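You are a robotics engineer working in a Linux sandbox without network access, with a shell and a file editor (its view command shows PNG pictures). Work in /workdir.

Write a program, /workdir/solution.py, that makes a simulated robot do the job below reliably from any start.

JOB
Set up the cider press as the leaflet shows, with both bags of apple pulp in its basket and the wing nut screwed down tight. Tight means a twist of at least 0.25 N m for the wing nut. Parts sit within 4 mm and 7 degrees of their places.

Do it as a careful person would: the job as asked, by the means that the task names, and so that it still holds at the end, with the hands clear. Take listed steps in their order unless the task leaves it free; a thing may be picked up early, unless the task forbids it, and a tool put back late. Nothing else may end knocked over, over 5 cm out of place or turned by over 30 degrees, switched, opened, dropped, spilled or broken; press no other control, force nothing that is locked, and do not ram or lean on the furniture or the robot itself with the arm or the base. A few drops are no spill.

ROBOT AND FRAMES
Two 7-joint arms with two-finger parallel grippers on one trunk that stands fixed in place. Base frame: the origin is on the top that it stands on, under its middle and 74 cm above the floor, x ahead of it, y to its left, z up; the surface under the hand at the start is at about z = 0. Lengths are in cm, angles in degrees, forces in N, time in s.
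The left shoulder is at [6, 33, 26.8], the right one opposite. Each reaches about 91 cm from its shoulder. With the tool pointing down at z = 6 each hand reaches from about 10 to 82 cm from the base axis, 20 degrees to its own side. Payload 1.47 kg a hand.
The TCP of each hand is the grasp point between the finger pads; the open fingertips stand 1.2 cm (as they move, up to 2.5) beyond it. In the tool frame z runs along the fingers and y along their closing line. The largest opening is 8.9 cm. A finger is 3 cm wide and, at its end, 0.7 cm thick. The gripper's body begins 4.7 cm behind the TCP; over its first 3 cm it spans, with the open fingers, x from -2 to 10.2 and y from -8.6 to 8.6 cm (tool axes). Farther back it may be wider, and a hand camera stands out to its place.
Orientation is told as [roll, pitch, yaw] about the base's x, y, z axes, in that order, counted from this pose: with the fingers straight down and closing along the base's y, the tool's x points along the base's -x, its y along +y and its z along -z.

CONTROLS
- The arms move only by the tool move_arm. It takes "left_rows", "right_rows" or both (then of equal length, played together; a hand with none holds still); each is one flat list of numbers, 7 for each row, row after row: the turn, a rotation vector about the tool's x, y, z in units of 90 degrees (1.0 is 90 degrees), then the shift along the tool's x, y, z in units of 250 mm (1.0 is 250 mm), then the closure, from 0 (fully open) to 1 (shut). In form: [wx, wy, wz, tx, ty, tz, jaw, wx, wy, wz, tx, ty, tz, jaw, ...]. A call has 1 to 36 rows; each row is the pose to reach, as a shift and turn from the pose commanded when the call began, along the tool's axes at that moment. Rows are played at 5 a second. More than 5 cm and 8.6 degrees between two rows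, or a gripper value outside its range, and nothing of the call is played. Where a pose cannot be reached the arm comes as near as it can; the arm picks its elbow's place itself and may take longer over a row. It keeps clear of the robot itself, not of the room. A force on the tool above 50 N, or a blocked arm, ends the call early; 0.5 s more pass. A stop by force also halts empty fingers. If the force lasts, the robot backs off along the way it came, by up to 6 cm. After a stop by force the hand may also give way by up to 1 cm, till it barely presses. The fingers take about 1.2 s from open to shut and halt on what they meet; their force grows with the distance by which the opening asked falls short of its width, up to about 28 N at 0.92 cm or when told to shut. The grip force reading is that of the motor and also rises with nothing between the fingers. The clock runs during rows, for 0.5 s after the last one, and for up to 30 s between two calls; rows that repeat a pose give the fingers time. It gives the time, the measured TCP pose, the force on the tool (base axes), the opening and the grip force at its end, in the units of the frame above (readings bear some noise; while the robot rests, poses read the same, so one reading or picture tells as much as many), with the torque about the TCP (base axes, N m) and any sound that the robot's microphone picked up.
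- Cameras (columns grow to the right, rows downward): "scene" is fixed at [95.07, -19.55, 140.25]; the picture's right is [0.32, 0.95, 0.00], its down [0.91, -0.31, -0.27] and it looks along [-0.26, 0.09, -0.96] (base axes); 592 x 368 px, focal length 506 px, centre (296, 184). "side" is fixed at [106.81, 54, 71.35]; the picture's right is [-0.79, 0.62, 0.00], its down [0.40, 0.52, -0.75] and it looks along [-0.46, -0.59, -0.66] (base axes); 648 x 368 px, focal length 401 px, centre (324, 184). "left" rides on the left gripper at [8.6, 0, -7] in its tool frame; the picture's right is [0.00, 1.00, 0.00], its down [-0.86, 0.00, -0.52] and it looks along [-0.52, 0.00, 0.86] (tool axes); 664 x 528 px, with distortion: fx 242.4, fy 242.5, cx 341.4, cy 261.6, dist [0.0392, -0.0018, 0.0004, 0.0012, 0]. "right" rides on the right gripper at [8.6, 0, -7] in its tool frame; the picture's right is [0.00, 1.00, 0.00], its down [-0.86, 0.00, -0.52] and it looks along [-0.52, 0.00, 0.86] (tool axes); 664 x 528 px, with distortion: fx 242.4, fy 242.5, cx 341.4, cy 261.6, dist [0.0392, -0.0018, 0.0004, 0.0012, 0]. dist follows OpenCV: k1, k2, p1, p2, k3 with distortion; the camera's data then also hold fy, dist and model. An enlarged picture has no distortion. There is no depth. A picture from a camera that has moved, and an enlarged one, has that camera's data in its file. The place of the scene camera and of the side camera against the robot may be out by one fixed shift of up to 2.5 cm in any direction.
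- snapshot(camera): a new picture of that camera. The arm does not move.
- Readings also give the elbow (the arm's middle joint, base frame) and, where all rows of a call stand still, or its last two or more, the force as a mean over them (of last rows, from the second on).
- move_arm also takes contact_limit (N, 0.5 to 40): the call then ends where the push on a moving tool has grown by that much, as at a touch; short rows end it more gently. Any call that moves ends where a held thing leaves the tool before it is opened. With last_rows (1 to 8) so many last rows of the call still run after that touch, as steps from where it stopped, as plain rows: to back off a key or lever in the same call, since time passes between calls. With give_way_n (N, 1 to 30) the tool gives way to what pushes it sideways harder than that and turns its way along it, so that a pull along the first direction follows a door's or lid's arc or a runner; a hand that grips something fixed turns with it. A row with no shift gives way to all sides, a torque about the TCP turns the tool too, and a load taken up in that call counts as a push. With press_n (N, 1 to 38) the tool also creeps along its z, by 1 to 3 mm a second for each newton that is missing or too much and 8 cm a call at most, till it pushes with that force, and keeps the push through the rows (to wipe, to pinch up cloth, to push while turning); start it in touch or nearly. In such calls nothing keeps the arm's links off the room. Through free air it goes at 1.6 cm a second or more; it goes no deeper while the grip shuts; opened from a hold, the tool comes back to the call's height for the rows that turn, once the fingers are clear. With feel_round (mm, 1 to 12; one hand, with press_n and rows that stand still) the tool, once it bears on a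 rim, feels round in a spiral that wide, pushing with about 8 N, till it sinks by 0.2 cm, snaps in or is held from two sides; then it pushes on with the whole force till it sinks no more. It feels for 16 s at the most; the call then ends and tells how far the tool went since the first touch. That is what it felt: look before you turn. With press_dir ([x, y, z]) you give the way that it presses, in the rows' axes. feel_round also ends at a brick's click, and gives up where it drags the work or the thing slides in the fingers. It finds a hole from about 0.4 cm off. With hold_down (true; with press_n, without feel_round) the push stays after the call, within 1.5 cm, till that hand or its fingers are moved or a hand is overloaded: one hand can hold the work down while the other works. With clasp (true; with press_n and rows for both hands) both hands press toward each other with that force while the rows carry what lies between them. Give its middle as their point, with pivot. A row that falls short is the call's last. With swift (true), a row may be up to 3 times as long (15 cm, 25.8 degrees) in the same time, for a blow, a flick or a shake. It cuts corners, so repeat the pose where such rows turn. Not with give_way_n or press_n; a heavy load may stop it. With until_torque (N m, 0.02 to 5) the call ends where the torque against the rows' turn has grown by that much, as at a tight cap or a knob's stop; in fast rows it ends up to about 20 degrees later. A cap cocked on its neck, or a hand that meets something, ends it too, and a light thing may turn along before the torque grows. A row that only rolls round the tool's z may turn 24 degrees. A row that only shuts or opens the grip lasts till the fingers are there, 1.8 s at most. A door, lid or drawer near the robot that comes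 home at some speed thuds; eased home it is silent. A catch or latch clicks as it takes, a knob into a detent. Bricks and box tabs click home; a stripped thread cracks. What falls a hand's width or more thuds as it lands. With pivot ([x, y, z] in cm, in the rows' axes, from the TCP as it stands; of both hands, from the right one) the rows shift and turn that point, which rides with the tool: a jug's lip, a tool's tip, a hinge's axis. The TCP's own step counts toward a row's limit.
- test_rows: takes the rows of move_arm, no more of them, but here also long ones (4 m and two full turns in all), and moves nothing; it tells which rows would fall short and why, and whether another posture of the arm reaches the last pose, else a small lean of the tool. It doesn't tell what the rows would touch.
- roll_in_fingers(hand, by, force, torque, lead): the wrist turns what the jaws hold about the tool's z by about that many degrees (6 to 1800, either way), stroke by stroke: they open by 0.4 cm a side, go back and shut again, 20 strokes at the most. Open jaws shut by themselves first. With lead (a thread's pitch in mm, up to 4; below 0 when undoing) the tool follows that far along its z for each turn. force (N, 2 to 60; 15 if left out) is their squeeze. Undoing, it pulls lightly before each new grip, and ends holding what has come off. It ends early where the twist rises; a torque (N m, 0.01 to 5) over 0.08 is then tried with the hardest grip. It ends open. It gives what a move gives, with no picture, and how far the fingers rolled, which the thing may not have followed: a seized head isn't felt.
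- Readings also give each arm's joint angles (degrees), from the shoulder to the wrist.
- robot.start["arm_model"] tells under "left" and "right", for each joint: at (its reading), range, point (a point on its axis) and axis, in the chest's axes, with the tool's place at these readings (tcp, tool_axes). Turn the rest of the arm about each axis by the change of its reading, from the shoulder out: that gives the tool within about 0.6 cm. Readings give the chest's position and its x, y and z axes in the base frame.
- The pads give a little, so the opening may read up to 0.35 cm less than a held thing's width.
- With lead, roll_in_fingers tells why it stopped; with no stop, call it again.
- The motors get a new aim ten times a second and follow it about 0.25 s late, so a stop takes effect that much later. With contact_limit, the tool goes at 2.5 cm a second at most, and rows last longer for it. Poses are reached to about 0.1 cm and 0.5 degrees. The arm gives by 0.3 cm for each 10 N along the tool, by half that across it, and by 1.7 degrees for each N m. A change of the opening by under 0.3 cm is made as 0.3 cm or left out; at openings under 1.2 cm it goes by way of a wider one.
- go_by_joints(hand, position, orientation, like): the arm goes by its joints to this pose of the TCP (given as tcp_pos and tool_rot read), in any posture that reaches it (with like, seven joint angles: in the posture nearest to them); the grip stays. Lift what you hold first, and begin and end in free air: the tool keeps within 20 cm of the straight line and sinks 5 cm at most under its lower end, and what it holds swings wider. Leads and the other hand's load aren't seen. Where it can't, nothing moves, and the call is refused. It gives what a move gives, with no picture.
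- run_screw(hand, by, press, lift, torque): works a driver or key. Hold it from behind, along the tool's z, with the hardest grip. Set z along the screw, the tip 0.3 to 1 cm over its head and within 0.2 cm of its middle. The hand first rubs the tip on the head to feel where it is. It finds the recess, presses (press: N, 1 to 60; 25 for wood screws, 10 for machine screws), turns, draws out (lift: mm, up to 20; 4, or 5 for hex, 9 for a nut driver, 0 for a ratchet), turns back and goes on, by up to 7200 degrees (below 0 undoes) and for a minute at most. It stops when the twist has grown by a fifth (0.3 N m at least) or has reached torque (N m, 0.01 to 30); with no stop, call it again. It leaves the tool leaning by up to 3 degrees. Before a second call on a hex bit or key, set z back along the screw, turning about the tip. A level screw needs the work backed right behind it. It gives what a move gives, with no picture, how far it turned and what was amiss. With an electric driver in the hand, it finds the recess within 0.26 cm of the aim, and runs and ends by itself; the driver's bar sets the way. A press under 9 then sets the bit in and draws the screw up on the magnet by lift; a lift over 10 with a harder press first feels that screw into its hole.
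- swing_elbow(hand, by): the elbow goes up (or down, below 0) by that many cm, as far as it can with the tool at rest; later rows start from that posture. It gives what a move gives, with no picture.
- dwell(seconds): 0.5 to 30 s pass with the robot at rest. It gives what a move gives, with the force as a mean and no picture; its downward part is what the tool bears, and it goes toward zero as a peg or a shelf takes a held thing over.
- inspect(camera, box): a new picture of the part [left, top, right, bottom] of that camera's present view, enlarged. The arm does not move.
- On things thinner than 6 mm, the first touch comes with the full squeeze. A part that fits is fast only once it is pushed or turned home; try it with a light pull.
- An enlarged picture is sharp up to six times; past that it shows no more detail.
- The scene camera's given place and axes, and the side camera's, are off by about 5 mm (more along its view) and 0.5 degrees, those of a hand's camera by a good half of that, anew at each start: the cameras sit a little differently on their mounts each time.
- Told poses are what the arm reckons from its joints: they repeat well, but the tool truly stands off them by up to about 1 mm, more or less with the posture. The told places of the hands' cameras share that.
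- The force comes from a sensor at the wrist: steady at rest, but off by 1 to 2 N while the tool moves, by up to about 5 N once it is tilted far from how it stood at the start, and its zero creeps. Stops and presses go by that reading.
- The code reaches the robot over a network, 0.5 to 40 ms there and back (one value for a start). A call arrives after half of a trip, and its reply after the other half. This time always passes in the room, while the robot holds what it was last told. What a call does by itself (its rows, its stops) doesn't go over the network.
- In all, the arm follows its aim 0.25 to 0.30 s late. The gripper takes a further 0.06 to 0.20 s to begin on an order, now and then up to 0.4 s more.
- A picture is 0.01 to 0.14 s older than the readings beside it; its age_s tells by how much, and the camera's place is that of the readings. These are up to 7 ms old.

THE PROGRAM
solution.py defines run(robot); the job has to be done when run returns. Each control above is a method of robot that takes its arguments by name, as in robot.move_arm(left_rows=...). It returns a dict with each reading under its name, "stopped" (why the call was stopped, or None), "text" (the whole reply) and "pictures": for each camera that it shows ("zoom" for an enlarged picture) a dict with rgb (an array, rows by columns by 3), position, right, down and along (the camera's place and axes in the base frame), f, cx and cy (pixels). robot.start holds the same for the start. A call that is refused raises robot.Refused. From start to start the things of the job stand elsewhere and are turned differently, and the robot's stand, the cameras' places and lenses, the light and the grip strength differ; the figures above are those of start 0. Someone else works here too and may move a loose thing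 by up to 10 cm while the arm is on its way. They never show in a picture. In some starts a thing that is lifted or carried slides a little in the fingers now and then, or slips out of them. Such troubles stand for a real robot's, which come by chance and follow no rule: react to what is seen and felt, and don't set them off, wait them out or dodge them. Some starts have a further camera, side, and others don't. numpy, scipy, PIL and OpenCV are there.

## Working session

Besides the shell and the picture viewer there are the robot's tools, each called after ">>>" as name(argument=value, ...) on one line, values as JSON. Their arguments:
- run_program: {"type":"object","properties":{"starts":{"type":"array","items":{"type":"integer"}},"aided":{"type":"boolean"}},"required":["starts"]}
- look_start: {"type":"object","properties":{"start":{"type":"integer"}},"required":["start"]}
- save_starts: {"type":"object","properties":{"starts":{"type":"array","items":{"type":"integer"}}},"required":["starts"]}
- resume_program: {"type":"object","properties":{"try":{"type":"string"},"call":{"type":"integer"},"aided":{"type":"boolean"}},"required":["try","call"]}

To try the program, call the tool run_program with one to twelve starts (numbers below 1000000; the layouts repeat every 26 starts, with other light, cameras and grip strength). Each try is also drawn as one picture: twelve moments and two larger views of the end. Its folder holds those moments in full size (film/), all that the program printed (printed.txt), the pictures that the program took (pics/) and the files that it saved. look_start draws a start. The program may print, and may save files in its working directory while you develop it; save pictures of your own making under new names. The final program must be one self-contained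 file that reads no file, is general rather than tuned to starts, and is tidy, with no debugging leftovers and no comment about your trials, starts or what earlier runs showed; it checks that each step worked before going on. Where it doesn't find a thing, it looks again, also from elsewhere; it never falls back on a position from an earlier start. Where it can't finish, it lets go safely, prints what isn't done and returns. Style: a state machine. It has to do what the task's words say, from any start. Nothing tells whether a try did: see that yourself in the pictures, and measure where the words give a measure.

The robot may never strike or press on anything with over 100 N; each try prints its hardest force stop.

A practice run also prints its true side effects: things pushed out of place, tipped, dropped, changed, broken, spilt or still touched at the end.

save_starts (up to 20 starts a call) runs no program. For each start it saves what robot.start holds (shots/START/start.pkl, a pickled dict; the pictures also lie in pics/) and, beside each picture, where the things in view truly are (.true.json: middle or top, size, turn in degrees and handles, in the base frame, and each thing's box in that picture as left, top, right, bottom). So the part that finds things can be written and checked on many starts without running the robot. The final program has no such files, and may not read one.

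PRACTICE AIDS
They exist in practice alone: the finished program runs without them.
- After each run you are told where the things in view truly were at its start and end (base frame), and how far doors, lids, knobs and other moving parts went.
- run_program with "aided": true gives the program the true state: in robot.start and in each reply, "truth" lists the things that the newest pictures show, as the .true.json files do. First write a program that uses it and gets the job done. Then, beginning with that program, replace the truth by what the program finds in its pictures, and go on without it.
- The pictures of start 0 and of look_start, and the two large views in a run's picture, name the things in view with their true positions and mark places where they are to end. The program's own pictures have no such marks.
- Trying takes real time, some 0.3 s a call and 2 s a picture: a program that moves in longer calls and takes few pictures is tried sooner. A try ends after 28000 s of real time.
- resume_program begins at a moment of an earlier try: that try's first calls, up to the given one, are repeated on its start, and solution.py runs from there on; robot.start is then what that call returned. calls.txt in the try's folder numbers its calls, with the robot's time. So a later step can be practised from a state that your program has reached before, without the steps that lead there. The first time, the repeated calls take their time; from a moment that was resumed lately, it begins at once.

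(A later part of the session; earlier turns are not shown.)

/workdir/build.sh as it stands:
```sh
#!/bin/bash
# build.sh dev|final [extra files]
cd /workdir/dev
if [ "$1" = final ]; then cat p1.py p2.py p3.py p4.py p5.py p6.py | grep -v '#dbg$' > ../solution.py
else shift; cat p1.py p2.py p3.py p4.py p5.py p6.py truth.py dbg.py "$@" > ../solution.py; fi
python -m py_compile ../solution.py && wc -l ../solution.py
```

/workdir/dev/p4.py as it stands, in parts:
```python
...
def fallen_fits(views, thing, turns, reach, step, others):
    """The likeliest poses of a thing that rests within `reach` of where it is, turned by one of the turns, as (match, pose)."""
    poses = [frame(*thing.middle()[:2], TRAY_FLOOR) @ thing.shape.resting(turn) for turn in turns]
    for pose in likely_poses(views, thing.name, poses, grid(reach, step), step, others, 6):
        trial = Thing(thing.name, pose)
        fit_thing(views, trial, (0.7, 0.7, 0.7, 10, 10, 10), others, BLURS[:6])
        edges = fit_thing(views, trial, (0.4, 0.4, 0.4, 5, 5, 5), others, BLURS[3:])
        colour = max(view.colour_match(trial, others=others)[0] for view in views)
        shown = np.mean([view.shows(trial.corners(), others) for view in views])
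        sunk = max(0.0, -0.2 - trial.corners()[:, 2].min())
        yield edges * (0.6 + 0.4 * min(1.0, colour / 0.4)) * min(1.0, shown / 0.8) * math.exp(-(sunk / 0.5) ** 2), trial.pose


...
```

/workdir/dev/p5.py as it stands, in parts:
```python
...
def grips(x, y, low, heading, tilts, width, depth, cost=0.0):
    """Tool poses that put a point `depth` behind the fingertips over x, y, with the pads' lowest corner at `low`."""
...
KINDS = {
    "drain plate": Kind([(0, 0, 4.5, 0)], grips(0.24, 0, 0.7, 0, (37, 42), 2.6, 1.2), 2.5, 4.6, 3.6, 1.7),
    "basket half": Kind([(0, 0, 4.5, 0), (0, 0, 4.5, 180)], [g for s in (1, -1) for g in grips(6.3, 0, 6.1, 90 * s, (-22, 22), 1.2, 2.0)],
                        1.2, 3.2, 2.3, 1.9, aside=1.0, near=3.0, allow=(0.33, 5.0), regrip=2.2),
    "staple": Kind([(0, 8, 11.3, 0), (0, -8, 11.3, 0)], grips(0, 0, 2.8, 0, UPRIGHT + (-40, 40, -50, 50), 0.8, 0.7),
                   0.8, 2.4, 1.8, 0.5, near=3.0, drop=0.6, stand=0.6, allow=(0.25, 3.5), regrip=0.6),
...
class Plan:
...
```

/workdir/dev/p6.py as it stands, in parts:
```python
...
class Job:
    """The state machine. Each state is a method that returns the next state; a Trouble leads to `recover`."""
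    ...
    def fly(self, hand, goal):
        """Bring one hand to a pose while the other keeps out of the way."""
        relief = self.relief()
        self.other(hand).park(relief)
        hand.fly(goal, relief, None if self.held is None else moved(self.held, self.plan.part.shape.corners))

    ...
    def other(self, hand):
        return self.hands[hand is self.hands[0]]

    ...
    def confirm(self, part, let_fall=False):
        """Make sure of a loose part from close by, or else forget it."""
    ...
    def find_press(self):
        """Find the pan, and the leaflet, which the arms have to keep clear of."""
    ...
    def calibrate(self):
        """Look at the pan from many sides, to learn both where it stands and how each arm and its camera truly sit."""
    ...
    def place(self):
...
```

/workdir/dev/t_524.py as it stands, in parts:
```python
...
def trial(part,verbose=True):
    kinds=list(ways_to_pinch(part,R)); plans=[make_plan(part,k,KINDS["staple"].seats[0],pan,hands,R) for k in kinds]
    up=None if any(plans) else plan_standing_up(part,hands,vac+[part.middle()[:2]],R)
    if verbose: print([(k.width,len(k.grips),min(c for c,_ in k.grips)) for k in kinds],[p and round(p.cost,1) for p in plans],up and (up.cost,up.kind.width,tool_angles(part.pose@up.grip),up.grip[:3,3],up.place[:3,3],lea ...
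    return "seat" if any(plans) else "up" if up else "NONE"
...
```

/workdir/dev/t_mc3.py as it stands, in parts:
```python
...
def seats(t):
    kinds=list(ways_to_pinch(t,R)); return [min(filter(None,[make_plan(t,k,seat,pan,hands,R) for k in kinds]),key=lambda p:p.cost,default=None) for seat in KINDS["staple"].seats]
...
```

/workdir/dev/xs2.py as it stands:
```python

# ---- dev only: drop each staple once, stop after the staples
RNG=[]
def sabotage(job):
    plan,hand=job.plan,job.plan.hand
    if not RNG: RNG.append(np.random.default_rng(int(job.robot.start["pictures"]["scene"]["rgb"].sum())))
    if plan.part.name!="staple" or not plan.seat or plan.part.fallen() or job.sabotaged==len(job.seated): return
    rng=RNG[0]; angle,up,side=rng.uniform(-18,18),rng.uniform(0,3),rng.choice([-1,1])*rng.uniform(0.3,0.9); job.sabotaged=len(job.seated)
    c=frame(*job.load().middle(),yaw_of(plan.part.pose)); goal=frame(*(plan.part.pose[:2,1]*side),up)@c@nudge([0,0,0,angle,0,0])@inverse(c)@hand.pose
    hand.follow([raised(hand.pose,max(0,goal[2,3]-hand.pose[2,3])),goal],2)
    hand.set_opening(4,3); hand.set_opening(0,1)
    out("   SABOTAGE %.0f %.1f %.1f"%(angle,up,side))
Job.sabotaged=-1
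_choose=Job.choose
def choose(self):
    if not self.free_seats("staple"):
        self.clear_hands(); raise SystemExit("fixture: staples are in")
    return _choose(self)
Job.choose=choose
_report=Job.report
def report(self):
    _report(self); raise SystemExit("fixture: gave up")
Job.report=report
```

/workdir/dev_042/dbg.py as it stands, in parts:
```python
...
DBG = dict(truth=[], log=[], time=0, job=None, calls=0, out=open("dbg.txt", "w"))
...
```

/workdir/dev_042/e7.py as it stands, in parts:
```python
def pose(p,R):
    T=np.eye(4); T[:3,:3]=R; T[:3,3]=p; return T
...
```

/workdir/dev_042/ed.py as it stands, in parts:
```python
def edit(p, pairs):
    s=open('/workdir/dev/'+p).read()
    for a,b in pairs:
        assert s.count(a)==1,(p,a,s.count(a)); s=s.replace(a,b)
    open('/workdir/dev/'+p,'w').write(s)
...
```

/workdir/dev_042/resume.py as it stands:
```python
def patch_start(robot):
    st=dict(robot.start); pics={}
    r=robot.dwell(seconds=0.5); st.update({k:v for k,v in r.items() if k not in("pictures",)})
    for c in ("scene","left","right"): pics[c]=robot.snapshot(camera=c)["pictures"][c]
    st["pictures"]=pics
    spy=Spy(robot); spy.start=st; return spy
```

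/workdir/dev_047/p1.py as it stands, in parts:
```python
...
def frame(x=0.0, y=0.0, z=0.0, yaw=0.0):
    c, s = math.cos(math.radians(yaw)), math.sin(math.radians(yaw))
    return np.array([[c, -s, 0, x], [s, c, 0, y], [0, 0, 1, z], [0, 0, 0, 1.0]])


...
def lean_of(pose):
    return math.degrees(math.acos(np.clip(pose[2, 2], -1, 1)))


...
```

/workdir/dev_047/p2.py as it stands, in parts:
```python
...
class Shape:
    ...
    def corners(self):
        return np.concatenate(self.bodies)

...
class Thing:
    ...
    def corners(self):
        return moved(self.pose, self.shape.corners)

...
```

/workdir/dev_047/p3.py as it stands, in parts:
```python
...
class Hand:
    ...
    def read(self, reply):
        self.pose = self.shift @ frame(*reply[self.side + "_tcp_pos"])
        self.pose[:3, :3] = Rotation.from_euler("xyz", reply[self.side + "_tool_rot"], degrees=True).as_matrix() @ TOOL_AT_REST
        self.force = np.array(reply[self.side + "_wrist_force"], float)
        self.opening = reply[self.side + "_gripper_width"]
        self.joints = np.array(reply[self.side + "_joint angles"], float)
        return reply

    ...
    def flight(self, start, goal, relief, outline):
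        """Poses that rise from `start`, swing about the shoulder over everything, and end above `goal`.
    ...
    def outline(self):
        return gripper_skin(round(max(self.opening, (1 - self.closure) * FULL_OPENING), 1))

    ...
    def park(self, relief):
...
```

```bash
cd /workdir && python - <<'E'
exec(open('/workdir/dev/ed.py').read())
edit('p4.py',[('''        sunk = max(0.0, -0.2 - trial.corners()[:, 2].min())
        yield edges * (0.6 + 0.4 * min(1.0, colour / 0.4)) * min(1.0, shown / 0.8) * math.exp(-(sunk / 0.5) ** 2), trial.pose
''','''        sunk, overturned = max(0.0, -0.2 - trial.corners()[:, 2].min()), lean_of(trial.pose) > 165
        likely = math.exp(-(sunk / 0.5) ** 2) * (0.9 if overturned else 1.0)
        yield likely * edges * (0.6 + 0.4 * min(1.0, colour / 0.4)) * min(1.0, shown / 0.8), trial.pose
''')])
edit('p6.py',[('''        """Bring one hand to a pose while the other keeps out of the way."""
        relief = self.relief()
        self.other(hand).park(relief)
''','''        """Bring one hand to a pose while the other keeps out of the way. An empty hand may go by way of its resting place."""
        relief = self.relief()
        self.other(hand).park(relief)
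        if self.held is None and not hand.flight(hand.pose, goal, relief, hand.outline()):
            hand.park(relief)
''')])
E
cat > dev/xr.py <<'E'

def sabotage(job): pass
def run(robot):
    job=Job(patch_start(robot)); first=job.prepare
    def prepare():
        job.pan=Thing("pan",frame(53.9,17.0,0,0))
        for name,seat in [("drain plate",0),("basket half",0),("basket half",1),("staple",1)]:
            k=KINDS[name]; s=k.seats[seat]; t=Thing(name,job.pan.pose@frame(*s)); t.plan=Plan(0,t,job.hands[1],k,k.grips[0][1],s,frame(*s)); job.seated.append(t)
        first(); job.find_press(); job.calibrate()
        job.holders=[Thing("staple holder",frame(x,y,0.6,4)) for x,y in ((62.1,-22.3),(61.5,-15.3))]
        part=Thing("staple",job.holders[1].pose,holder=job.holders[1]); job.loose=[part]; job.upset={"staple"}
        job.vacated=[np.array(v) for v in ((40.4,-4.4),(40.7,-20.1),(51.1,-19.3))]
        job.confirm(part,let_fall=True)
        return job.find_parts
    job.prepare=prepare
    try: job.run()
    finally: pickle.dump(DBG["log"], open("log.pkl", "wb"))
E
./build.sh final && python dev/names.py; ./build.sh dev xs2.py resume.py xr.py
```

```text
2021 ../solution.py
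undefined: []
unused: []
longest line 154
2182 ../solution.py
```

>>> resume_program(try="048_start524", call=194, aided=true)

```text
start 524: the program crashed; ended at 557 s after 124 calls; force stops 0; side effects: none; picture: runs/050_start524/film.png
truly, at the start (base frame, cm): press pan middle [54.4, 17.0, 11.1], turned 90.0 degrees; drain plate middle [40.4, -4.4, 1.6], turned 94.0 degrees; basket half middle [40.7, -20.1, 5.4], turned 94.0 degrees; lock staple middle [62.1, -22.3, 2.7], turned 94.0 degrees; apple pulp bag middle [44.5, 34.4, 3.9], turned 126.0 degrees; half-moon plate middle [44.1, 53.0, 1.8], turned 90.0 degrees; press block middle [56.6, -6.1, 1.7], turned 94.0 degrees; basket half middle [51.1, -19.3, 5.4], turned 94.0 degrees; lock staple middle [61.5, -15.3, 2.7], turned 94.0 degrees; apple pulp bag middle [54.1, 37.0, 3.9], turned 90.0 degrees; half-moon plate middle [51.7, 50.0, 1.8], turned -86.0 degrees; press block middle [56.1, -0.1, 1.7], turned 94.0 degrees; thrust plate middle [64.8, 35.5, 1.4], turned 90.0 degrees; brass washer middle [64.8, 44.5, 1.4], turned 90.0 degrees; wing nut middle [64.5, 54.5, 2.0], turned 90.0 degrees; press leaflet middle [18.2, 5.4, 13.3], turned 85.0 degrees
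truly, at the end (base frame, cm): press pan middle [54.4, 17.0, 11.1], turned 90.0 degrees; drain plate middle [53.8, 17.1, 5.7], turned 157.0 degrees; basket half middle [50.4, 17.1, 9.5], turned 89.0 degrees; lock staple middle [53.8, 9.1, 13.4], turned 89.0 degrees; apple pulp bag middle [44.5, 34.4, 3.9], turned 126.0 degrees; half-moon plate middle [44.1, 53.0, 1.8], turned 90.0 degrees; press block middle [56.6, -6.1, 1.7], turned 94.0 degrees; basket half middle [57.4, 17.0, 9.5], turned -91.0 degrees; lock staple middle [54.0, 25.1, 13.4], turned 89.0 degrees; apple pulp bag middle [54.1, 37.0, 3.9], turned 90.0 degrees; half-moon plate middle [51.7, 50.0, 1.8], turned -86.0 degrees; press block middle [56.1, -0.1, 1.7], turned 94.0 degrees; thrust plate middle [64.8, 35.5, 1.4], turned 90.0 degrees; brass washer middle [64.8, 44.5, 1.4], turned 90.0 degrees; wing nut middle [64.5, 54.5, 2.0], turned 90.0 degrees
fixture: staples are in
```

```bash
cd /workdir && grep -E "examine|PLAN|SETBACK|set_down|width|verify |lower|sound" runs/050_start524/dbg.txt | cut -c1-200; ./build.sh final && python dev/names.py; grep -n -E "dbg|truth|open\(|pickle|say\(|note\(|peek\(|trace\(|sabotage|fixture" solution.py; mkdir -p dev_050 && cp dev/p[1-6].py dev_050/ && cp solution.py dev_050/final_solution.py && md5sum solution.py; python -c "print([(s,s%26) for s in (570,576,580,582,586,587,588,589,590,592)])"
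```

```text
    examine staple          m 0.82 | moved -0.77 -1.31  3.21 y 27.3 t139.1 | err -0.11 -1.27  3.71 y -0.7  tilt 136/139
   PLAN staple right cost 8.1 at [ 60.82 -16.66   3.81] take [-58.86  39.08  -0.32] put [150.   0.   0.] (array([ 52.88, -20.33,   1.49]), 99.99999999999999) w 0.5 side 1.0
      width 0.51
[467 s, call 81, cpu 52] set_down
    examine staple          m 0.82 | moved -0.10 -0.28  0.26 y -0.9 t84.2 | err -0.13  2.31  1.96 y -1.9 tilt 90/84
   PLAN staple left cost 6.5 at [ 52.68 -20.1    0.66] take [-34.07 -54.11   3.97] put [89.6 30.   0. ] (0, 8, 11.3, 0) w 3.5 side 1.0
      width 3.59
      lower 0.5 [0. 0.] False left 0.52 [-0.6  1.5  0. ]
    verify  staple          m 0.89 | moved -0.06  0.09  0.00 y -1.7 t 0.0 | err -0.14  0.02  0.00 y -1.1 tilt 0/0 | TRUE -0.09  0.10  0.00 y -1.0 tilt 0
    verify  staple          m 0.93 | moved  0.09  0.02  0.00 y -0.5 t 0.0 | err -0.10 -0.04  0.00 y  0.2 tilt 0/0 | TRUE  0.11  0.10  0.00 y -1.0 tilt 0
2021 ../solution.py
undefined: []
unused: []
longest line 154
e62ec4863eda4b5276196bbbc7ed9c65  solution.py
[(570, 24), (576, 4), (580, 8), (582, 10), (586, 14), (587, 15), (588, 16), (589, 17), (590, 18), (592, 20)]
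```

>>> run_program(starts=[570,576,580,582,586,587,588,589,590,592], aided=false)

```text
start 570: the program ran to its end; ended at 1166 s after 629 calls; force stops 0; side effects: none; picture: runs/051_start570/film.png
truly, at the start (base frame, cm): press pan middle [52.3, -1.0, 11.1], turned 140.0 degrees; drain plate middle [59.7, -19.9, 1.6], turned 135.0 degrees; basket half middle [70.1, -31.7, 5.4], turned 135.0 degrees; lock staple middle [87.8, -19.4, 2.7], turned 135.0 degrees; apple pulp bag middle [33.6, 8.2, 3.9], turned 135.0 degrees; half-moon plate middle [22.0, 19.1, 1.8], turned 135.0 degrees; press block middle [73.2, -10.7, 1.7], turned 135.0 degrees; basket half middle [77.6, -24.2, 5.4], turned 135.0 degrees; lock staple middle [82.9, -14.4, 2.7], turned 135.0 degrees; apple pulp bag middle [40.3, 14.9, 3.9], turned 135.0 degrees; half-moon plate middle [29.1, 27.2, 1.8], turned 81.0 degrees; press block middle [68.9, -6.4, 1.7], turned 135.0 degrees; thrust plate middle [49.0, 21.4, 1.4], turned 135.0 degrees; brass washer middle [42.6, 27.8, 1.4], turned 135.0 degrees; wing nut middle [35.3, 34.7, 2.0], turned 135.0 degrees; press leaflet middle [23.3, -22.5, 13.3], turned 121.0 degrees
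truly, at the end (base frame, cm): press pan middle [52.3, -0.9, 11.1], turned 140.0 degrees; drain plate middle [52.1, -1.2, 5.7], turned 147.0 degrees; basket half middle [54.3, 1.6, 9.5], turned -41.0 degrees; lock staple middle [58.0, -6.3, 13.4], turned 140.0 degrees; apple pulp bag middle [50.1, -3.6, 8.6], turned 140.0 degrees; half-moon plate middle [50.0, -3.6, 13.5], turned 140.0 degrees; press block middle [53.7, -2.7, 16.2], turned 140.0 degrees; basket half middle [49.7, -3.8, 9.5], turned 140.0 degrees; lock staple middle [45.9, 4.1, 13.4], turned 139.0 degrees; apple pulp bag middle [54.1, 0.9, 8.6], turned -42.0 degrees; half-moon plate middle [53.9, 1.1, 13.5], turned -41.0 degrees; press block middle [50.2, 0.3, 16.2], turned 140.0 degrees; thrust plate middle [51.9, -1.3, 18.5], turned 155.0 degrees; brass washer middle [51.9, -1.3, 19.7], turned 139.0 degrees; wing nut middle [52.0, -1.3, 21.5], turned 53.0 degrees
Setback in 'grasp': the half-moon plate is not where it was.
The press is set up and the wing nut is tight.

start 576: the program ran to its end; ended at 1244 s after 635 calls; force stops 0; side effects: none; picture: runs/051_start576/film.png
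truly, at the start (base frame, cm): press pan middle [54.4, 17.0, 11.1], turned 90.0 degrees; drain plate middle [40.4, -4.4, 1.6], turned 94.0 degrees; basket half middle [40.6, -20.1, 5.4], turned 94.0 degrees; lock staple middle [62.1, -22.3, 2.7], turned 94.0 degrees; apple pulp bag middle [44.6, 34.4, 3.9], turned 126.0 degrees; half-moon plate middle [44.1, 53.0, 1.8], turned 90.0 degrees; press block middle [56.6, -6.2, 1.7], turned 94.0 degrees; basket half middle [51.1, -19.3, 5.4], turned 94.0 degrees; lock staple middle [61.5, -15.3, 2.7], turned 94.0 degrees; apple pulp bag middle [54.1, 37.0, 3.9], turned 90.0 degrees; half-moon plate middle [51.7, 50.0, 1.8], turned -86.0 degrees; press block middle [56.1, -0.2, 1.7], turned 94.0 degrees; thrust plate middle [64.8, 35.5, 1.4], turned 90.0 degrees; brass washer middle [64.8, 44.5, 1.4], turned 90.0 degrees; wing nut middle [64.5, 54.5, 2.0], turned 90.0 degrees; press leaflet middle [18.2, 5.4, 13.3], turned 85.0 degrees
truly, at the end (base frame, cm): press pan middle [54.4, 17.0, 11.1], turned 90.0 degrees; drain plate middle [53.8, 17.1, 5.7], turned 140.0 degrees; basket half middle [50.4, 17.0, 9.5], turned 89.0 degrees; lock staple middle [53.8, 9.0, 13.4], turned 90.0 degrees; apple pulp bag middle [56.7, 16.8, 8.6], turned -89.0 degrees; half-moon plate middle [50.9, 17.1, 13.5], turned 89.0 degrees; press block middle [53.9, 14.7, 16.2], turned 89.0 degrees; basket half middle [57.5, 16.9, 9.5], turned -91.0 degrees; lock staple middle [54.1, 24.9, 13.4], turned 90.0 degrees; apple pulp bag middle [50.9, 17.1, 8.6], turned 87.0 degrees; half-moon plate middle [56.9, 16.9, 13.5], turned -90.0 degrees; press block middle [53.9, 19.3, 16.2], turned 89.0 degrees; thrust plate middle [53.9, 16.9, 18.5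], turned 89.0 degrees; brass washer middle [53.8, 17.0, 19.7], turned 90.0 degrees; wing nut middle [53.9, 17.0, 21.5], turned -3.0 degrees
Setback in 'grasp': the half-moon plate is not where it was.
Not done: wing nut not tight.

start 580: the program ran to its end; ended at 951 s after 512 calls; force stops 0; side effects: none; picture: runs/051_start580/film.png
truly, at the start (base frame, cm): press pan middle [54.7, 7.2, 11.1], turned 89.0 degrees; drain plate middle [46.3, -14.7, 1.6], turned 91.0 degrees; basket half middle [45.6, -30.4, 5.4], turned 91.0 degrees; lock staple middle [66.9, -33.7, 2.7], turned 91.0 degrees; apple pulp bag middle [30.8, 38.0, 3.5], turned 75.0 degrees; half-moon plate middle [44.1, 43.0, 1.8], turned 90.0 degrees; press block middle [62.3, -17.3, 1.7], turned 91.0 degrees; basket half middle [56.1, -30.2, 5.4], turned 91.0 degrees; lock staple middle [66.7, -26.7, 2.7], turned 91.0 degrees; apple pulp bag middle [54.1, 27.0, 3.9], turned 90.0 degrees; half-moon plate middle [53.6, 45.3, 1.8], turned -67.0 degrees; press block middle [62.2, -11.3, 1.7], turned 91.0 degrees; thrust plate middle [63.6, 24.6, 1.4], turned -154.0 degrees; brass washer middle [64.8, 34.5, 1.4], turned 90.0 degrees; wing nut middle [64.5, 44.5, 2.0], turned 90.0 degrees; press leaflet middle [18.6, -1.6, 13.3], turned 96.0 degrees
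truly, at the end (base frame, cm): press pan middle [54.7, 7.2, 11.1], turned 89.0 degrees; drain plate middle [54.3, 7.1, 5.7], turned 89.0 degrees; basket half middle [50.6, 7.3, 9.5], turned 89.0 degrees; lock staple middle [54.0, -0.8, 13.4], turned 88.0 degrees; apple pulp bag middle [57.1, 7.0, 8.6], turned -92.0 degrees; half-moon plate middle [51.1, 7.2, 13.5], turned 89.0 degrees; press block middle [54.1, 5.0, 16.2], turned 89.0 degrees; basket half middle [57.7, 7.1, 9.5], turned -92.0 degrees; lock staple middle [54.4, 15.2, 13.4], turned 90.0 degrees; apple pulp bag middle [51.4, 7.3, 8.6], turned 89.0 degrees; half-moon plate middle [57.1, 7.0, 13.5], turned -91.0 degrees; press block middle [54.2, 9.6, 16.2], turned 88.0 degrees; thrust plate middle [54.2, 7.2, 18.5], turned -156.0 degrees; brass washer middle [54.2, 7.2, 19.7], turned 89.0 degrees; wing nut middle [54.2, 7.2, 21.5], turned -20.0 degrees
Setback in 'grasp': the drain plate is not where it was.
The press is set up and the wing nut is tight.

start 582: the program ran to its end; ended at 1020 s after 554 calls; force stops 0; side effects: none; picture: runs/051_start582/film.png
truly, at the start (base frame, cm): press pan middle [54.5, 1.7, 11.1], turned 92.0 degrees; drain plate middle [40.7, -19.7, 1.6], turned 93.0 degrees; basket half middle [40.6, -35.4, 5.4], turned 93.0 degrees; lock staple middle [62.0, -38.0, 2.7], turned 93.0 degrees; apple pulp bag middle [44.6, 22.0, 3.9], turned 90.0 degrees; half-moon plate middle [44.1, 38.0, 1.8], turned 90.0 degrees; press block middle [56.9, -21.8, 1.7], turned 93.0 degrees; basket half middle [51.1, -34.8, 5.4], turned 93.0 degrees; lock staple middle [61.6, -31.0, 2.7], turned 93.0 degrees; apple pulp bag middle [54.1, 22.0, 3.9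], turned 90.0 degrees; half-moon plate middle [53.1, 38.0, 1.8], turned 90.0 degrees; press block middle [56.5, -15.8, 1.7], turned 93.0 degrees; thrust plate middle [64.8, 20.5, 1.4], turned 90.0 degrees; brass washer middle [64.8, 29.5, 1.4], turned 90.0 degrees; wing nut middle [64.5, 39.5, 2.0], turned 90.0 degrees; press leaflet middle [19.9, 5.7, 13.3], turned 87.0 degrees
truly, at the end (base frame, cm): press pan middle [54.5, 1.7, 11.1], turned 92.0 degrees; drain plate middle [54.0, 1.8, 5.7], turned 147.0 degrees; basket half middle [50.4, 1.7, 9.5], turned 90.0 degrees; lock staple middle [54.0, -6.3, 13.4], turned 89.0 degrees; apple pulp bag middle [56.8, 1.8, 8.6], turned -88.0 degrees; half-moon plate middle [51.1, 1.7, 13.5], turned 92.0 degrees; press block middle [53.9, 4.1, 16.2], turned 92.0 degrees; basket half middle [57.4, 1.7, 9.5], turned -89.0 degrees; lock staple middle [53.8, 9.7, 13.4], turned 90.0 degrees; apple pulp bag middle [51.0, 1.7, 8.6], turned 91.0 degrees; half-moon plate middle [56.9, 1.8, 13.5], turned -89.0 degrees; press block middle [54.2, -0.6, 16.2], turned 92.0 degrees; thrust plate middle [54.1, 1.6, 18.5], turned 92.0 degrees; brass washer middle [54.0, 1.6, 19.7], turned 93.0 degrees; wing nut middle [54.0, 1.7, 21.5], turned 0.0 degrees
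Setback in 'grasp': the drain plate is not where it was.
Setback in 'grasp': the drain plate is not where it was.
The press is set up and the wing nut is tight.

start 586: the program ran to its end; ended at 1029 s after 549 calls; force stops 0; side effects: none; picture: runs/051_start586/film.png
truly, at the start (base frame, cm): press pan middle [50.1, 7.3, 11.1], turned -89.0 degrees; drain plate middle [43.5, -13.6, 1.6], turned 93.0 degrees; basket half middle [43.3, -29.3, 5.4], turned 93.0 degrees; lock staple middle [64.7, -32.0, 2.7], turned 93.0 degrees; apple pulp bag middle [44.9, 26.9, 3.9], turned 88.0 degrees; half-moon plate middle [44.9, 42.9, 1.8], turned 88.0 degrees; press block middle [59.6, -15.7, 1.7], turned 93.0 degrees; basket half middle [53.8, -28.7, 5.4], turned 93.0 degrees; lock staple middle [64.3, -25.0, 2.7], turned 93.0 degrees; apple pulp bag middle [54.4, 26.7, 3.9], turned 88.0 degrees; half-moon plate middle [53.9, 42.7, 1.8], turned 88.0 degrees; press block middle [59.3, -9.7, 1.7], turned 93.0 degrees; thrust plate middle [65.1, 24.9, 1.4], turned 88.0 degrees; brass washer middle [65.4, 33.9, 1.4], turned 88.0 degrees; wing nut middle [65.4, 43.9, 2.0], turned 88.0 degrees; press leaflet middle [19.0, -2.8, 13.3], turned 96.0 degrees
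truly, at the end (base frame, cm): press pan middle [50.1, 7.3, 11.1], turned -89.0 degrees; drain plate middle [50.6, 7.2, 5.7], turned 143.0 degrees; basket half middle [47.0, 7.2, 9.5], turned 91.0 degrees; lock staple middle [50.7, -0.8, 13.4], turned 90.0 degrees; apple pulp bag middle [47.6, 7.2, 8.6], turned 92.0 degrees; half-moon plate middle [47.5, 7.3, 13.5], turned 91.0 degrees; press block middle [50.6, 5.0, 16.2], turned 91.0 degrees; basket half middle [54.2, 7.3, 9.5], turned -89.0 degrees; lock staple middle [50.5, 15.2, 13.4], turned 92.0 degrees; apple pulp bag middle [53.4, 7.2, 8.6], turned -89.0 degrees; half-moon plate middle [53.5, 7.2, 13.5], turned -89.0 degrees; press block middle [50.6, 9.7, 16.2], turned 91.0 degrees; thrust plate middle [50.5, 7.3, 18.5], turned -64.0 degrees; brass washer middle [50.5, 7.3, 19.7], turned 92.0 degrees; wing nut middle [50.6, 7.3, 21.5], turned -3.0 degrees
Setback in 'grasp': the right arm was stopped: stopped in row 4 (right hand): the held thing left the tool; the commanded pose is now the measured one.
The press is set up and the wing nut is tight.

start 587: the program ran to its end; ended at 1156 s after 626 calls; force stops 0; side effects: none; picture: runs/051_start587/film.png
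truly, at the start (base frame, cm): press pan middle [52.5, -3.0, 11.1], turned 90.0 degrees; drain plate middle [41.3, -26.1, 1.6], turned 97.0 degrees; basket half middle [42.2, -41.8, 5.4], turned 97.0 degrees; lock staple middle [63.7, -43.0, 2.7], turned 97.0 degrees; apple pulp bag middle [35.6, 23.7, 3.5], turned 84.0 degrees; half-moon plate middle [44.1, 33.0, 1.8], turned 90.0 degrees; press block middle [57.6, -27.1, 1.7], turned 97.0 degrees; basket half middle [52.7, -40.5, 5.4], turned 97.0 degrees; lock staple middle [62.9, -36.1, 2.7], turned 97.0 degrees; apple pulp bag middle [51.3, 16.1, 3.9], turned 140.0 degrees; half-moon plate middle [53.1, 33.0, 1.8], turned 90.0 degrees; press block middle [56.8, -21.2, 1.7], turned 97.0 degrees; thrust plate middle [64.8, 15.5, 1.4], turned 90.0 degrees; brass washer middle [64.8, 24.5, 1.4], turned 90.0 degrees; wing nut middle [64.5, 34.5, 2.0], turned 90.0 degrees; press leaflet middle [19.4, -2.8, 13.3], turned 93.0 degrees
truly, at the end (base frame, cm): press pan middle [52.5, -3.0, 11.1], turned 90.0 degrees; drain plate middle [52.1, -3.1, 5.7], turned 125.0 degrees; basket half middle [48.5, -3.1, 9.5], turned 90.0 degrees; lock staple middle [52.1, -11.0, 13.4], turned 90.0 degrees; apple pulp bag middle [49.1, -3.0, 8.6], turned 87.0 degrees; half-moon plate middle [49.1, -3.0, 13.5], turned 89.0 degrees; press block middle [52.0, -0.7, 16.2], turned 90.0 degrees; basket half middle [55.6, -3.0, 9.5], turned -90.0 degrees; lock staple middle [51.9, 5.0, 13.4], turned 90.0 degrees; apple pulp bag middle [54.9, -3.1, 8.6], turned -90.0 degrees; half-moon plate middle [55.1, -3.0, 13.5], turned -90.0 degrees; press block middle [52.1, -5.4, 16.2], turned 90.0 degrees; thrust plate middle [52.1, -3.1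, 18.5], turned 90.0 degrees; brass washer middle [52.0, -2.9, 19.7], turned 95.0 degrees; wing nut middle [52.0, -3.0, 21.5], turned -5.0 degrees
Setback in 'grasp': the right arm was stopped: stopped in row 4 (right hand): the held thing left the tool; the commanded pose is now the measured one.
The press is set up and the wing nut is tight.

start 588: the program ran to its end; ended at 1443 s after 739 calls; force stops 0; side effects: none; picture: runs/051_start588/film.png
truly, at the start (base frame, cm): press pan middle [50.7, 6.3, 11.1], turned 89.0 degrees; drain plate middle [46.2, -13.0, 1.6], turned 81.0 degrees; basket half middle [35.3, -26.2, 5.3], turned 22.0 degrees; lock staple middle [63.2, -35.3, 2.7], turned 81.0 degrees; apple pulp bag middle [28.1, 36.9, 3.5], turned -111.0 degrees; half-moon plate middle [43.4, 45.3, 1.8], turned -92.0 degrees; press block middle [61.5, -18.3, 1.7], turned 81.0 degrees; basket half middle [53.2, -29.9, 5.4], turned 81.0 degrees; lock staple middle [64.3, -28.4, 2.7], turned 81.0 degrees; apple pulp bag middle [54.1, 27.0, 3.9], turned 90.0 degrees; half-moon plate middle [53.1, 43.0, 1.8], turned 90.0 degrees; press block middle [62.4, -12.4, 1.7], turned 81.0 degrees; thrust plate middle [64.8, 25.5, 1.4], turned 90.0 degrees; brass washer middle [64.8, 34.5, 1.4], turned 90.0 degrees; wing nut middle [64.5, 44.5, 2.0], turned 90.0 degrees; press leaflet middle [20.1, 4.1, 13.3], turned 97.0 degrees
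truly, at the end (base frame, cm): press pan middle [50.7, 6.3, 11.1], turned 89.0 degrees; drain plate middle [50.2, 6.4, 5.7], turned 114.0 degrees; basket half middle [53.6, 6.3, 9.5], turned -91.0 degrees; lock staple middle [50.3, 14.3, 13.4], turned 90.0 degrees; apple pulp bag middle [53.0, 6.4, 8.6], turned -90.0 degrees; half-moon plate middle [53.2, 6.3, 13.5], turned -91.0 degrees; press block middle [50.2, 8.7, 16.2], turned 90.0 degrees; basket half middle [46.6, 6.3, 9.5], turned 89.0 degrees; lock staple middle [50.1, -1.7, 13.4], turned 89.0 degrees; apple pulp bag middle [47.2, 6.4, 8.6], turned -92.0 degrees; half-moon plate middle [47.2, 6.2, 13.5], turned 90.0 degrees; press block middle [50.2, 4.0, 16.2], turned 89.0 degrees; thrust plate middle [50.3, 6.3, 18.5], turned 89.0 degrees; brass washer middle [50.2, 6.3, 19.7], turned 105.0 degrees; wing nut middle [50.2, 6.3, 21.5], turned 1.0 degrees
Setback in 'grasp': the drain plate is not where it was.
Setback in 'carry': the left arm was stopped: stopped in row 5 (left hand): the held thing left the tool; the commanded pose is now the measured one.
Setback in 'grasp': the left arm was stopped: stopped in row 4 (left hand): the held thing left the tool; the commanded pose is now the measured one.
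Setback in 'grasp': the left arm was stopped: stopped in row 4 (left hand): the held thing left the tool; the commanded pose is now the measured one.
Setback in 'approach': the half-moon plate is not where it was.
The press is set up and the wing nut is tight.

start 589: the program ran to its end; ended at 931 s after 512 calls; force stops 0; side effects: none; picture: runs/051_start589/film.png
truly, at the start (base frame, cm): press pan middle [49.4, 6.6, 11.1], turned 92.0 degrees; drain plate middle [47.4, -16.1, 1.6], turned 93.0 degrees; basket half middle [47.3, -31.8, 5.4], turned 93.0 degrees; lock staple middle [68.7, -34.5, 2.7], turned 93.0 degrees; apple pulp bag middle [30.5, 39.9, 3.5], turned -119.0 degrees; half-moon plate middle [44.1, 43.0, 1.8], turned 90.0 degrees; press block middle [63.6, -18.2, 1.7], turned 93.0 degrees; basket half middle [57.8, -31.2, 5.4], turned 93.0 degrees; lock staple middle [68.3, -27.5, 2.7], turned 93.0 degrees; apple pulp bag middle [54.1, 27.0, 3.9], turned 90.0 degrees; half-moon plate middle [57.1, 41.2, 1.8], turned -103.0 degrees; press block middle [63.3, -12.2, 1.7], turned 93.0 degrees; thrust plate middle [64.8, 25.5, 1.4], turned 90.0 degrees; brass washer middle [64.8, 34.5, 1.4], turned 90.0 degrees; wing nut middle [64.5, 44.5, 2.0], turned 90.0 degrees; press leaflet middle [20.4, 0.9, 13.3], turned 94.0 degrees
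truly, at the end (base frame, cm): press pan middle [49.3, 6.6, 11.1], turned 92.0 degrees; drain plate middle [49.0, 6.7, 5.7], turned 80.0 degrees; basket half middle [45.4, 6.3, 9.5], turned 94.0 degrees; lock staple middle [49.4, -1.4, 13.4], turned 93.0 degrees; apple pulp bag middle [51.9, 6.7, 8.6], turned -90.0 degrees; half-moon plate middle [45.8, 6.6, 13.5], turned 92.0 degrees; press block middle [48.9, 8.9, 16.2], turned 92.0 degrees; basket half middle [52.4, 6.8, 9.5], turned -87.0 degrees; lock staple middle [48.5, 14.5, 13.4], turned 94.0 degrees; apple pulp bag middle [45.9, 6.5, 8.6], turned 92.0 degrees; half-moon plate middle [51.8, 6.5, 13.5], turned -88.0 degrees; press block middle [49.1, 4.2, 16.2], turned 92.0 degrees; thrust plate middle [48.9, 6.5, 18.5], turned 92.0 degrees; brass washer middle [48.9, 6.5, 19.7], turned 92.0 degrees; wing nut middle [48.9, 6.6, 21.5], turned -3.0 degrees
The press is set up and the wing nut is tight.

start 590: the program ran to its end; ended at 971 s after 525 calls; force stops 0; side effects: none; picture: runs/051_start590/film.png
truly, at the start (base frame, cm): press pan middle [54.3, 7.0, 11.1], turned 86.0 degrees; drain plate middle [45.5, -15.0, 1.6], turned 92.0 degrees; basket half middle [40.2, -32.7, 5.3], turned -179.0 degrees; lock staple middle [66.3, -33.8, 2.7], turned 92.0 degrees; apple pulp bag middle [35.0, 31.4, 3.5], turned 83.0 degrees; half-moon plate middle [44.1, 43.0, 1.8], turned 90.0 degrees; press block middle [61.6, -17.5, 1.7], turned 92.0 degrees; basket half middle [55.5, -30.4, 5.4], turned 92.0 degrees; lock staple middle [66.1, -26.8, 2.7], turned 92.0 degrees; apple pulp bag middle [54.1, 27.0, 3.9], turned 90.0 degrees; half-moon plate middle [54.9, 45.0,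 1.8], turned -156.0 degrees; press block middle [61.4, -11.5, 1.7], turned 92.0 degrees; thrust plate middle [64.8, 25.5, 1.4], turned 90.0 degrees; brass washer middle [64.8, 34.5, 1.4], turned 90.0 degrees; wing nut middle [64.5, 44.5, 2.0], turned 90.0 degrees; press leaflet middle [17.2, 0.4, 13.3], turned 90.0 degrees
truly, at the end (base frame, cm): press pan middle [54.3, 7.0, 11.1], turned 86.0 degrees; drain plate middle [53.9, 6.9, 5.7], turned 101.0 degrees; basket half middle [57.4, 6.7, 9.5], turned -94.0 degrees; lock staple middle [53.3, -1.0, 13.4], turned 86.0 degrees; apple pulp bag middle [56.7, 6.7, 8.6], turned -94.0 degrees; half-moon plate middle [50.9, 7.2, 13.5], turned 86.0 degrees; press block middle [53.6, 4.7, 16.2], turned 86.0 degrees; basket half middle [50.4, 7.3, 9.5], turned 86.0 degrees; lock staple middle [54.4, 15.0, 13.4], turned 86.0 degrees; apple pulp bag middle [50.8, 7.2, 8.6], turned 86.0 degrees; half-moon plate middle [56.8, 6.7, 13.5], turned -94.0 degrees; press block middle [54.0, 9.4, 16.2], turned 86.0 degrees; thrust plate middle [53.8, 7.0, 18.5], turned 85.0 degrees; brass washer middle [53.8, 7.0, 19.7], turned 86.0 degrees; wing nut middle [53.8, 7.0, 21.5], turned -8.0 degrees
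The press is set up and the wing nut is tight.

start 592: the program ran to its end; ended at 1012 s after 545 calls; force stops 0; side effects: none; picture: runs/051_start592/film.png
truly, at the start (base frame, cm): press pan middle [47.1, 8.1, 11.1], turned 90.0 degrees; drain plate middle [47.3, -10.6, 1.6], turned 88.0 degrees; basket half middle [45.6, -26.2, 5.4], turned 88.0 degrees; lock staple middle [66.7, -30.9, 2.7], turned 88.0 degrees; apple pulp bag middle [34.4, 32.0, 3.5], turned -90.0 degrees; half-moon plate middle [46.0, 44.6, 1.8], turned 87.0 degrees; press block middle [63.2, -14.3, 1.7], turned 88.0 degrees; basket half middle [56.1, -26.7, 5.4], turned 88.0 degrees; lock staple middle [67.0, -23.9, 2.7], turned 88.0 degrees; apple pulp bag middle [54.1, 27.0, 3.9], turned 90.0 degrees; half-moon plate middle [53.1, 43.0, 1.8], turned 90.0 degrees; press block middle [63.4, -8.3, 1.7], turned 88.0 degrees; thrust plate middle [64.8, 25.5, 1.4], turned 90.0 degrees; brass washer middle [64.8, 34.5, 1.4], turned 90.0 degrees; wing nut middle [64.5, 44.5, 2.0], turned 90.0 degrees; basket tray middle [55.9, -20.5, 1.5], turned 88.0 degrees
truly, at the end (base frame, cm): press pan middle [47.1, 8.1, 11.1], turned 90.0 degrees; drain plate middle [46.6, 8.0, 5.7], turned 82.0 degrees; basket half middle [43.2, 8.0, 9.5], turned 90.0 degrees; lock staple middle [46.7, 16.0, 13.4], turned 92.0 degrees; apple pulp bag middle [49.3, 8.1, 8.6], turned -90.0 degrees; half-moon plate middle [49.7, 8.1, 13.5], turned -90.0 degrees; press block middle [46.6, 10.5, 16.2], turned 91.0 degrees; basket half middle [50.2, 8.1, 9.5], turned -90.0 degrees; lock staple middle [46.6, 0.1, 13.4], turned 90.0 degrees; apple pulp bag middle [43.8, 8.1, 8.6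], turned 91.0 degrees; half-moon plate middle [43.7, 8.2, 13.5], turned 90.0 degrees; press block middle [46.7, 5.8, 16.2], turned 90.0 degrees; thrust plate middle [46.7, 8.0, 18.5], turned 90.0 degrees; brass washer middle [46.6, 8.1, 19.7], turned 91.0 degrees; wing nut middle [46.6, 8.1, 21.5], turned -3.0 degrees
Setback in 'grasp': the bag is not where it was.
The press is set up and the wing nut is tight.
```

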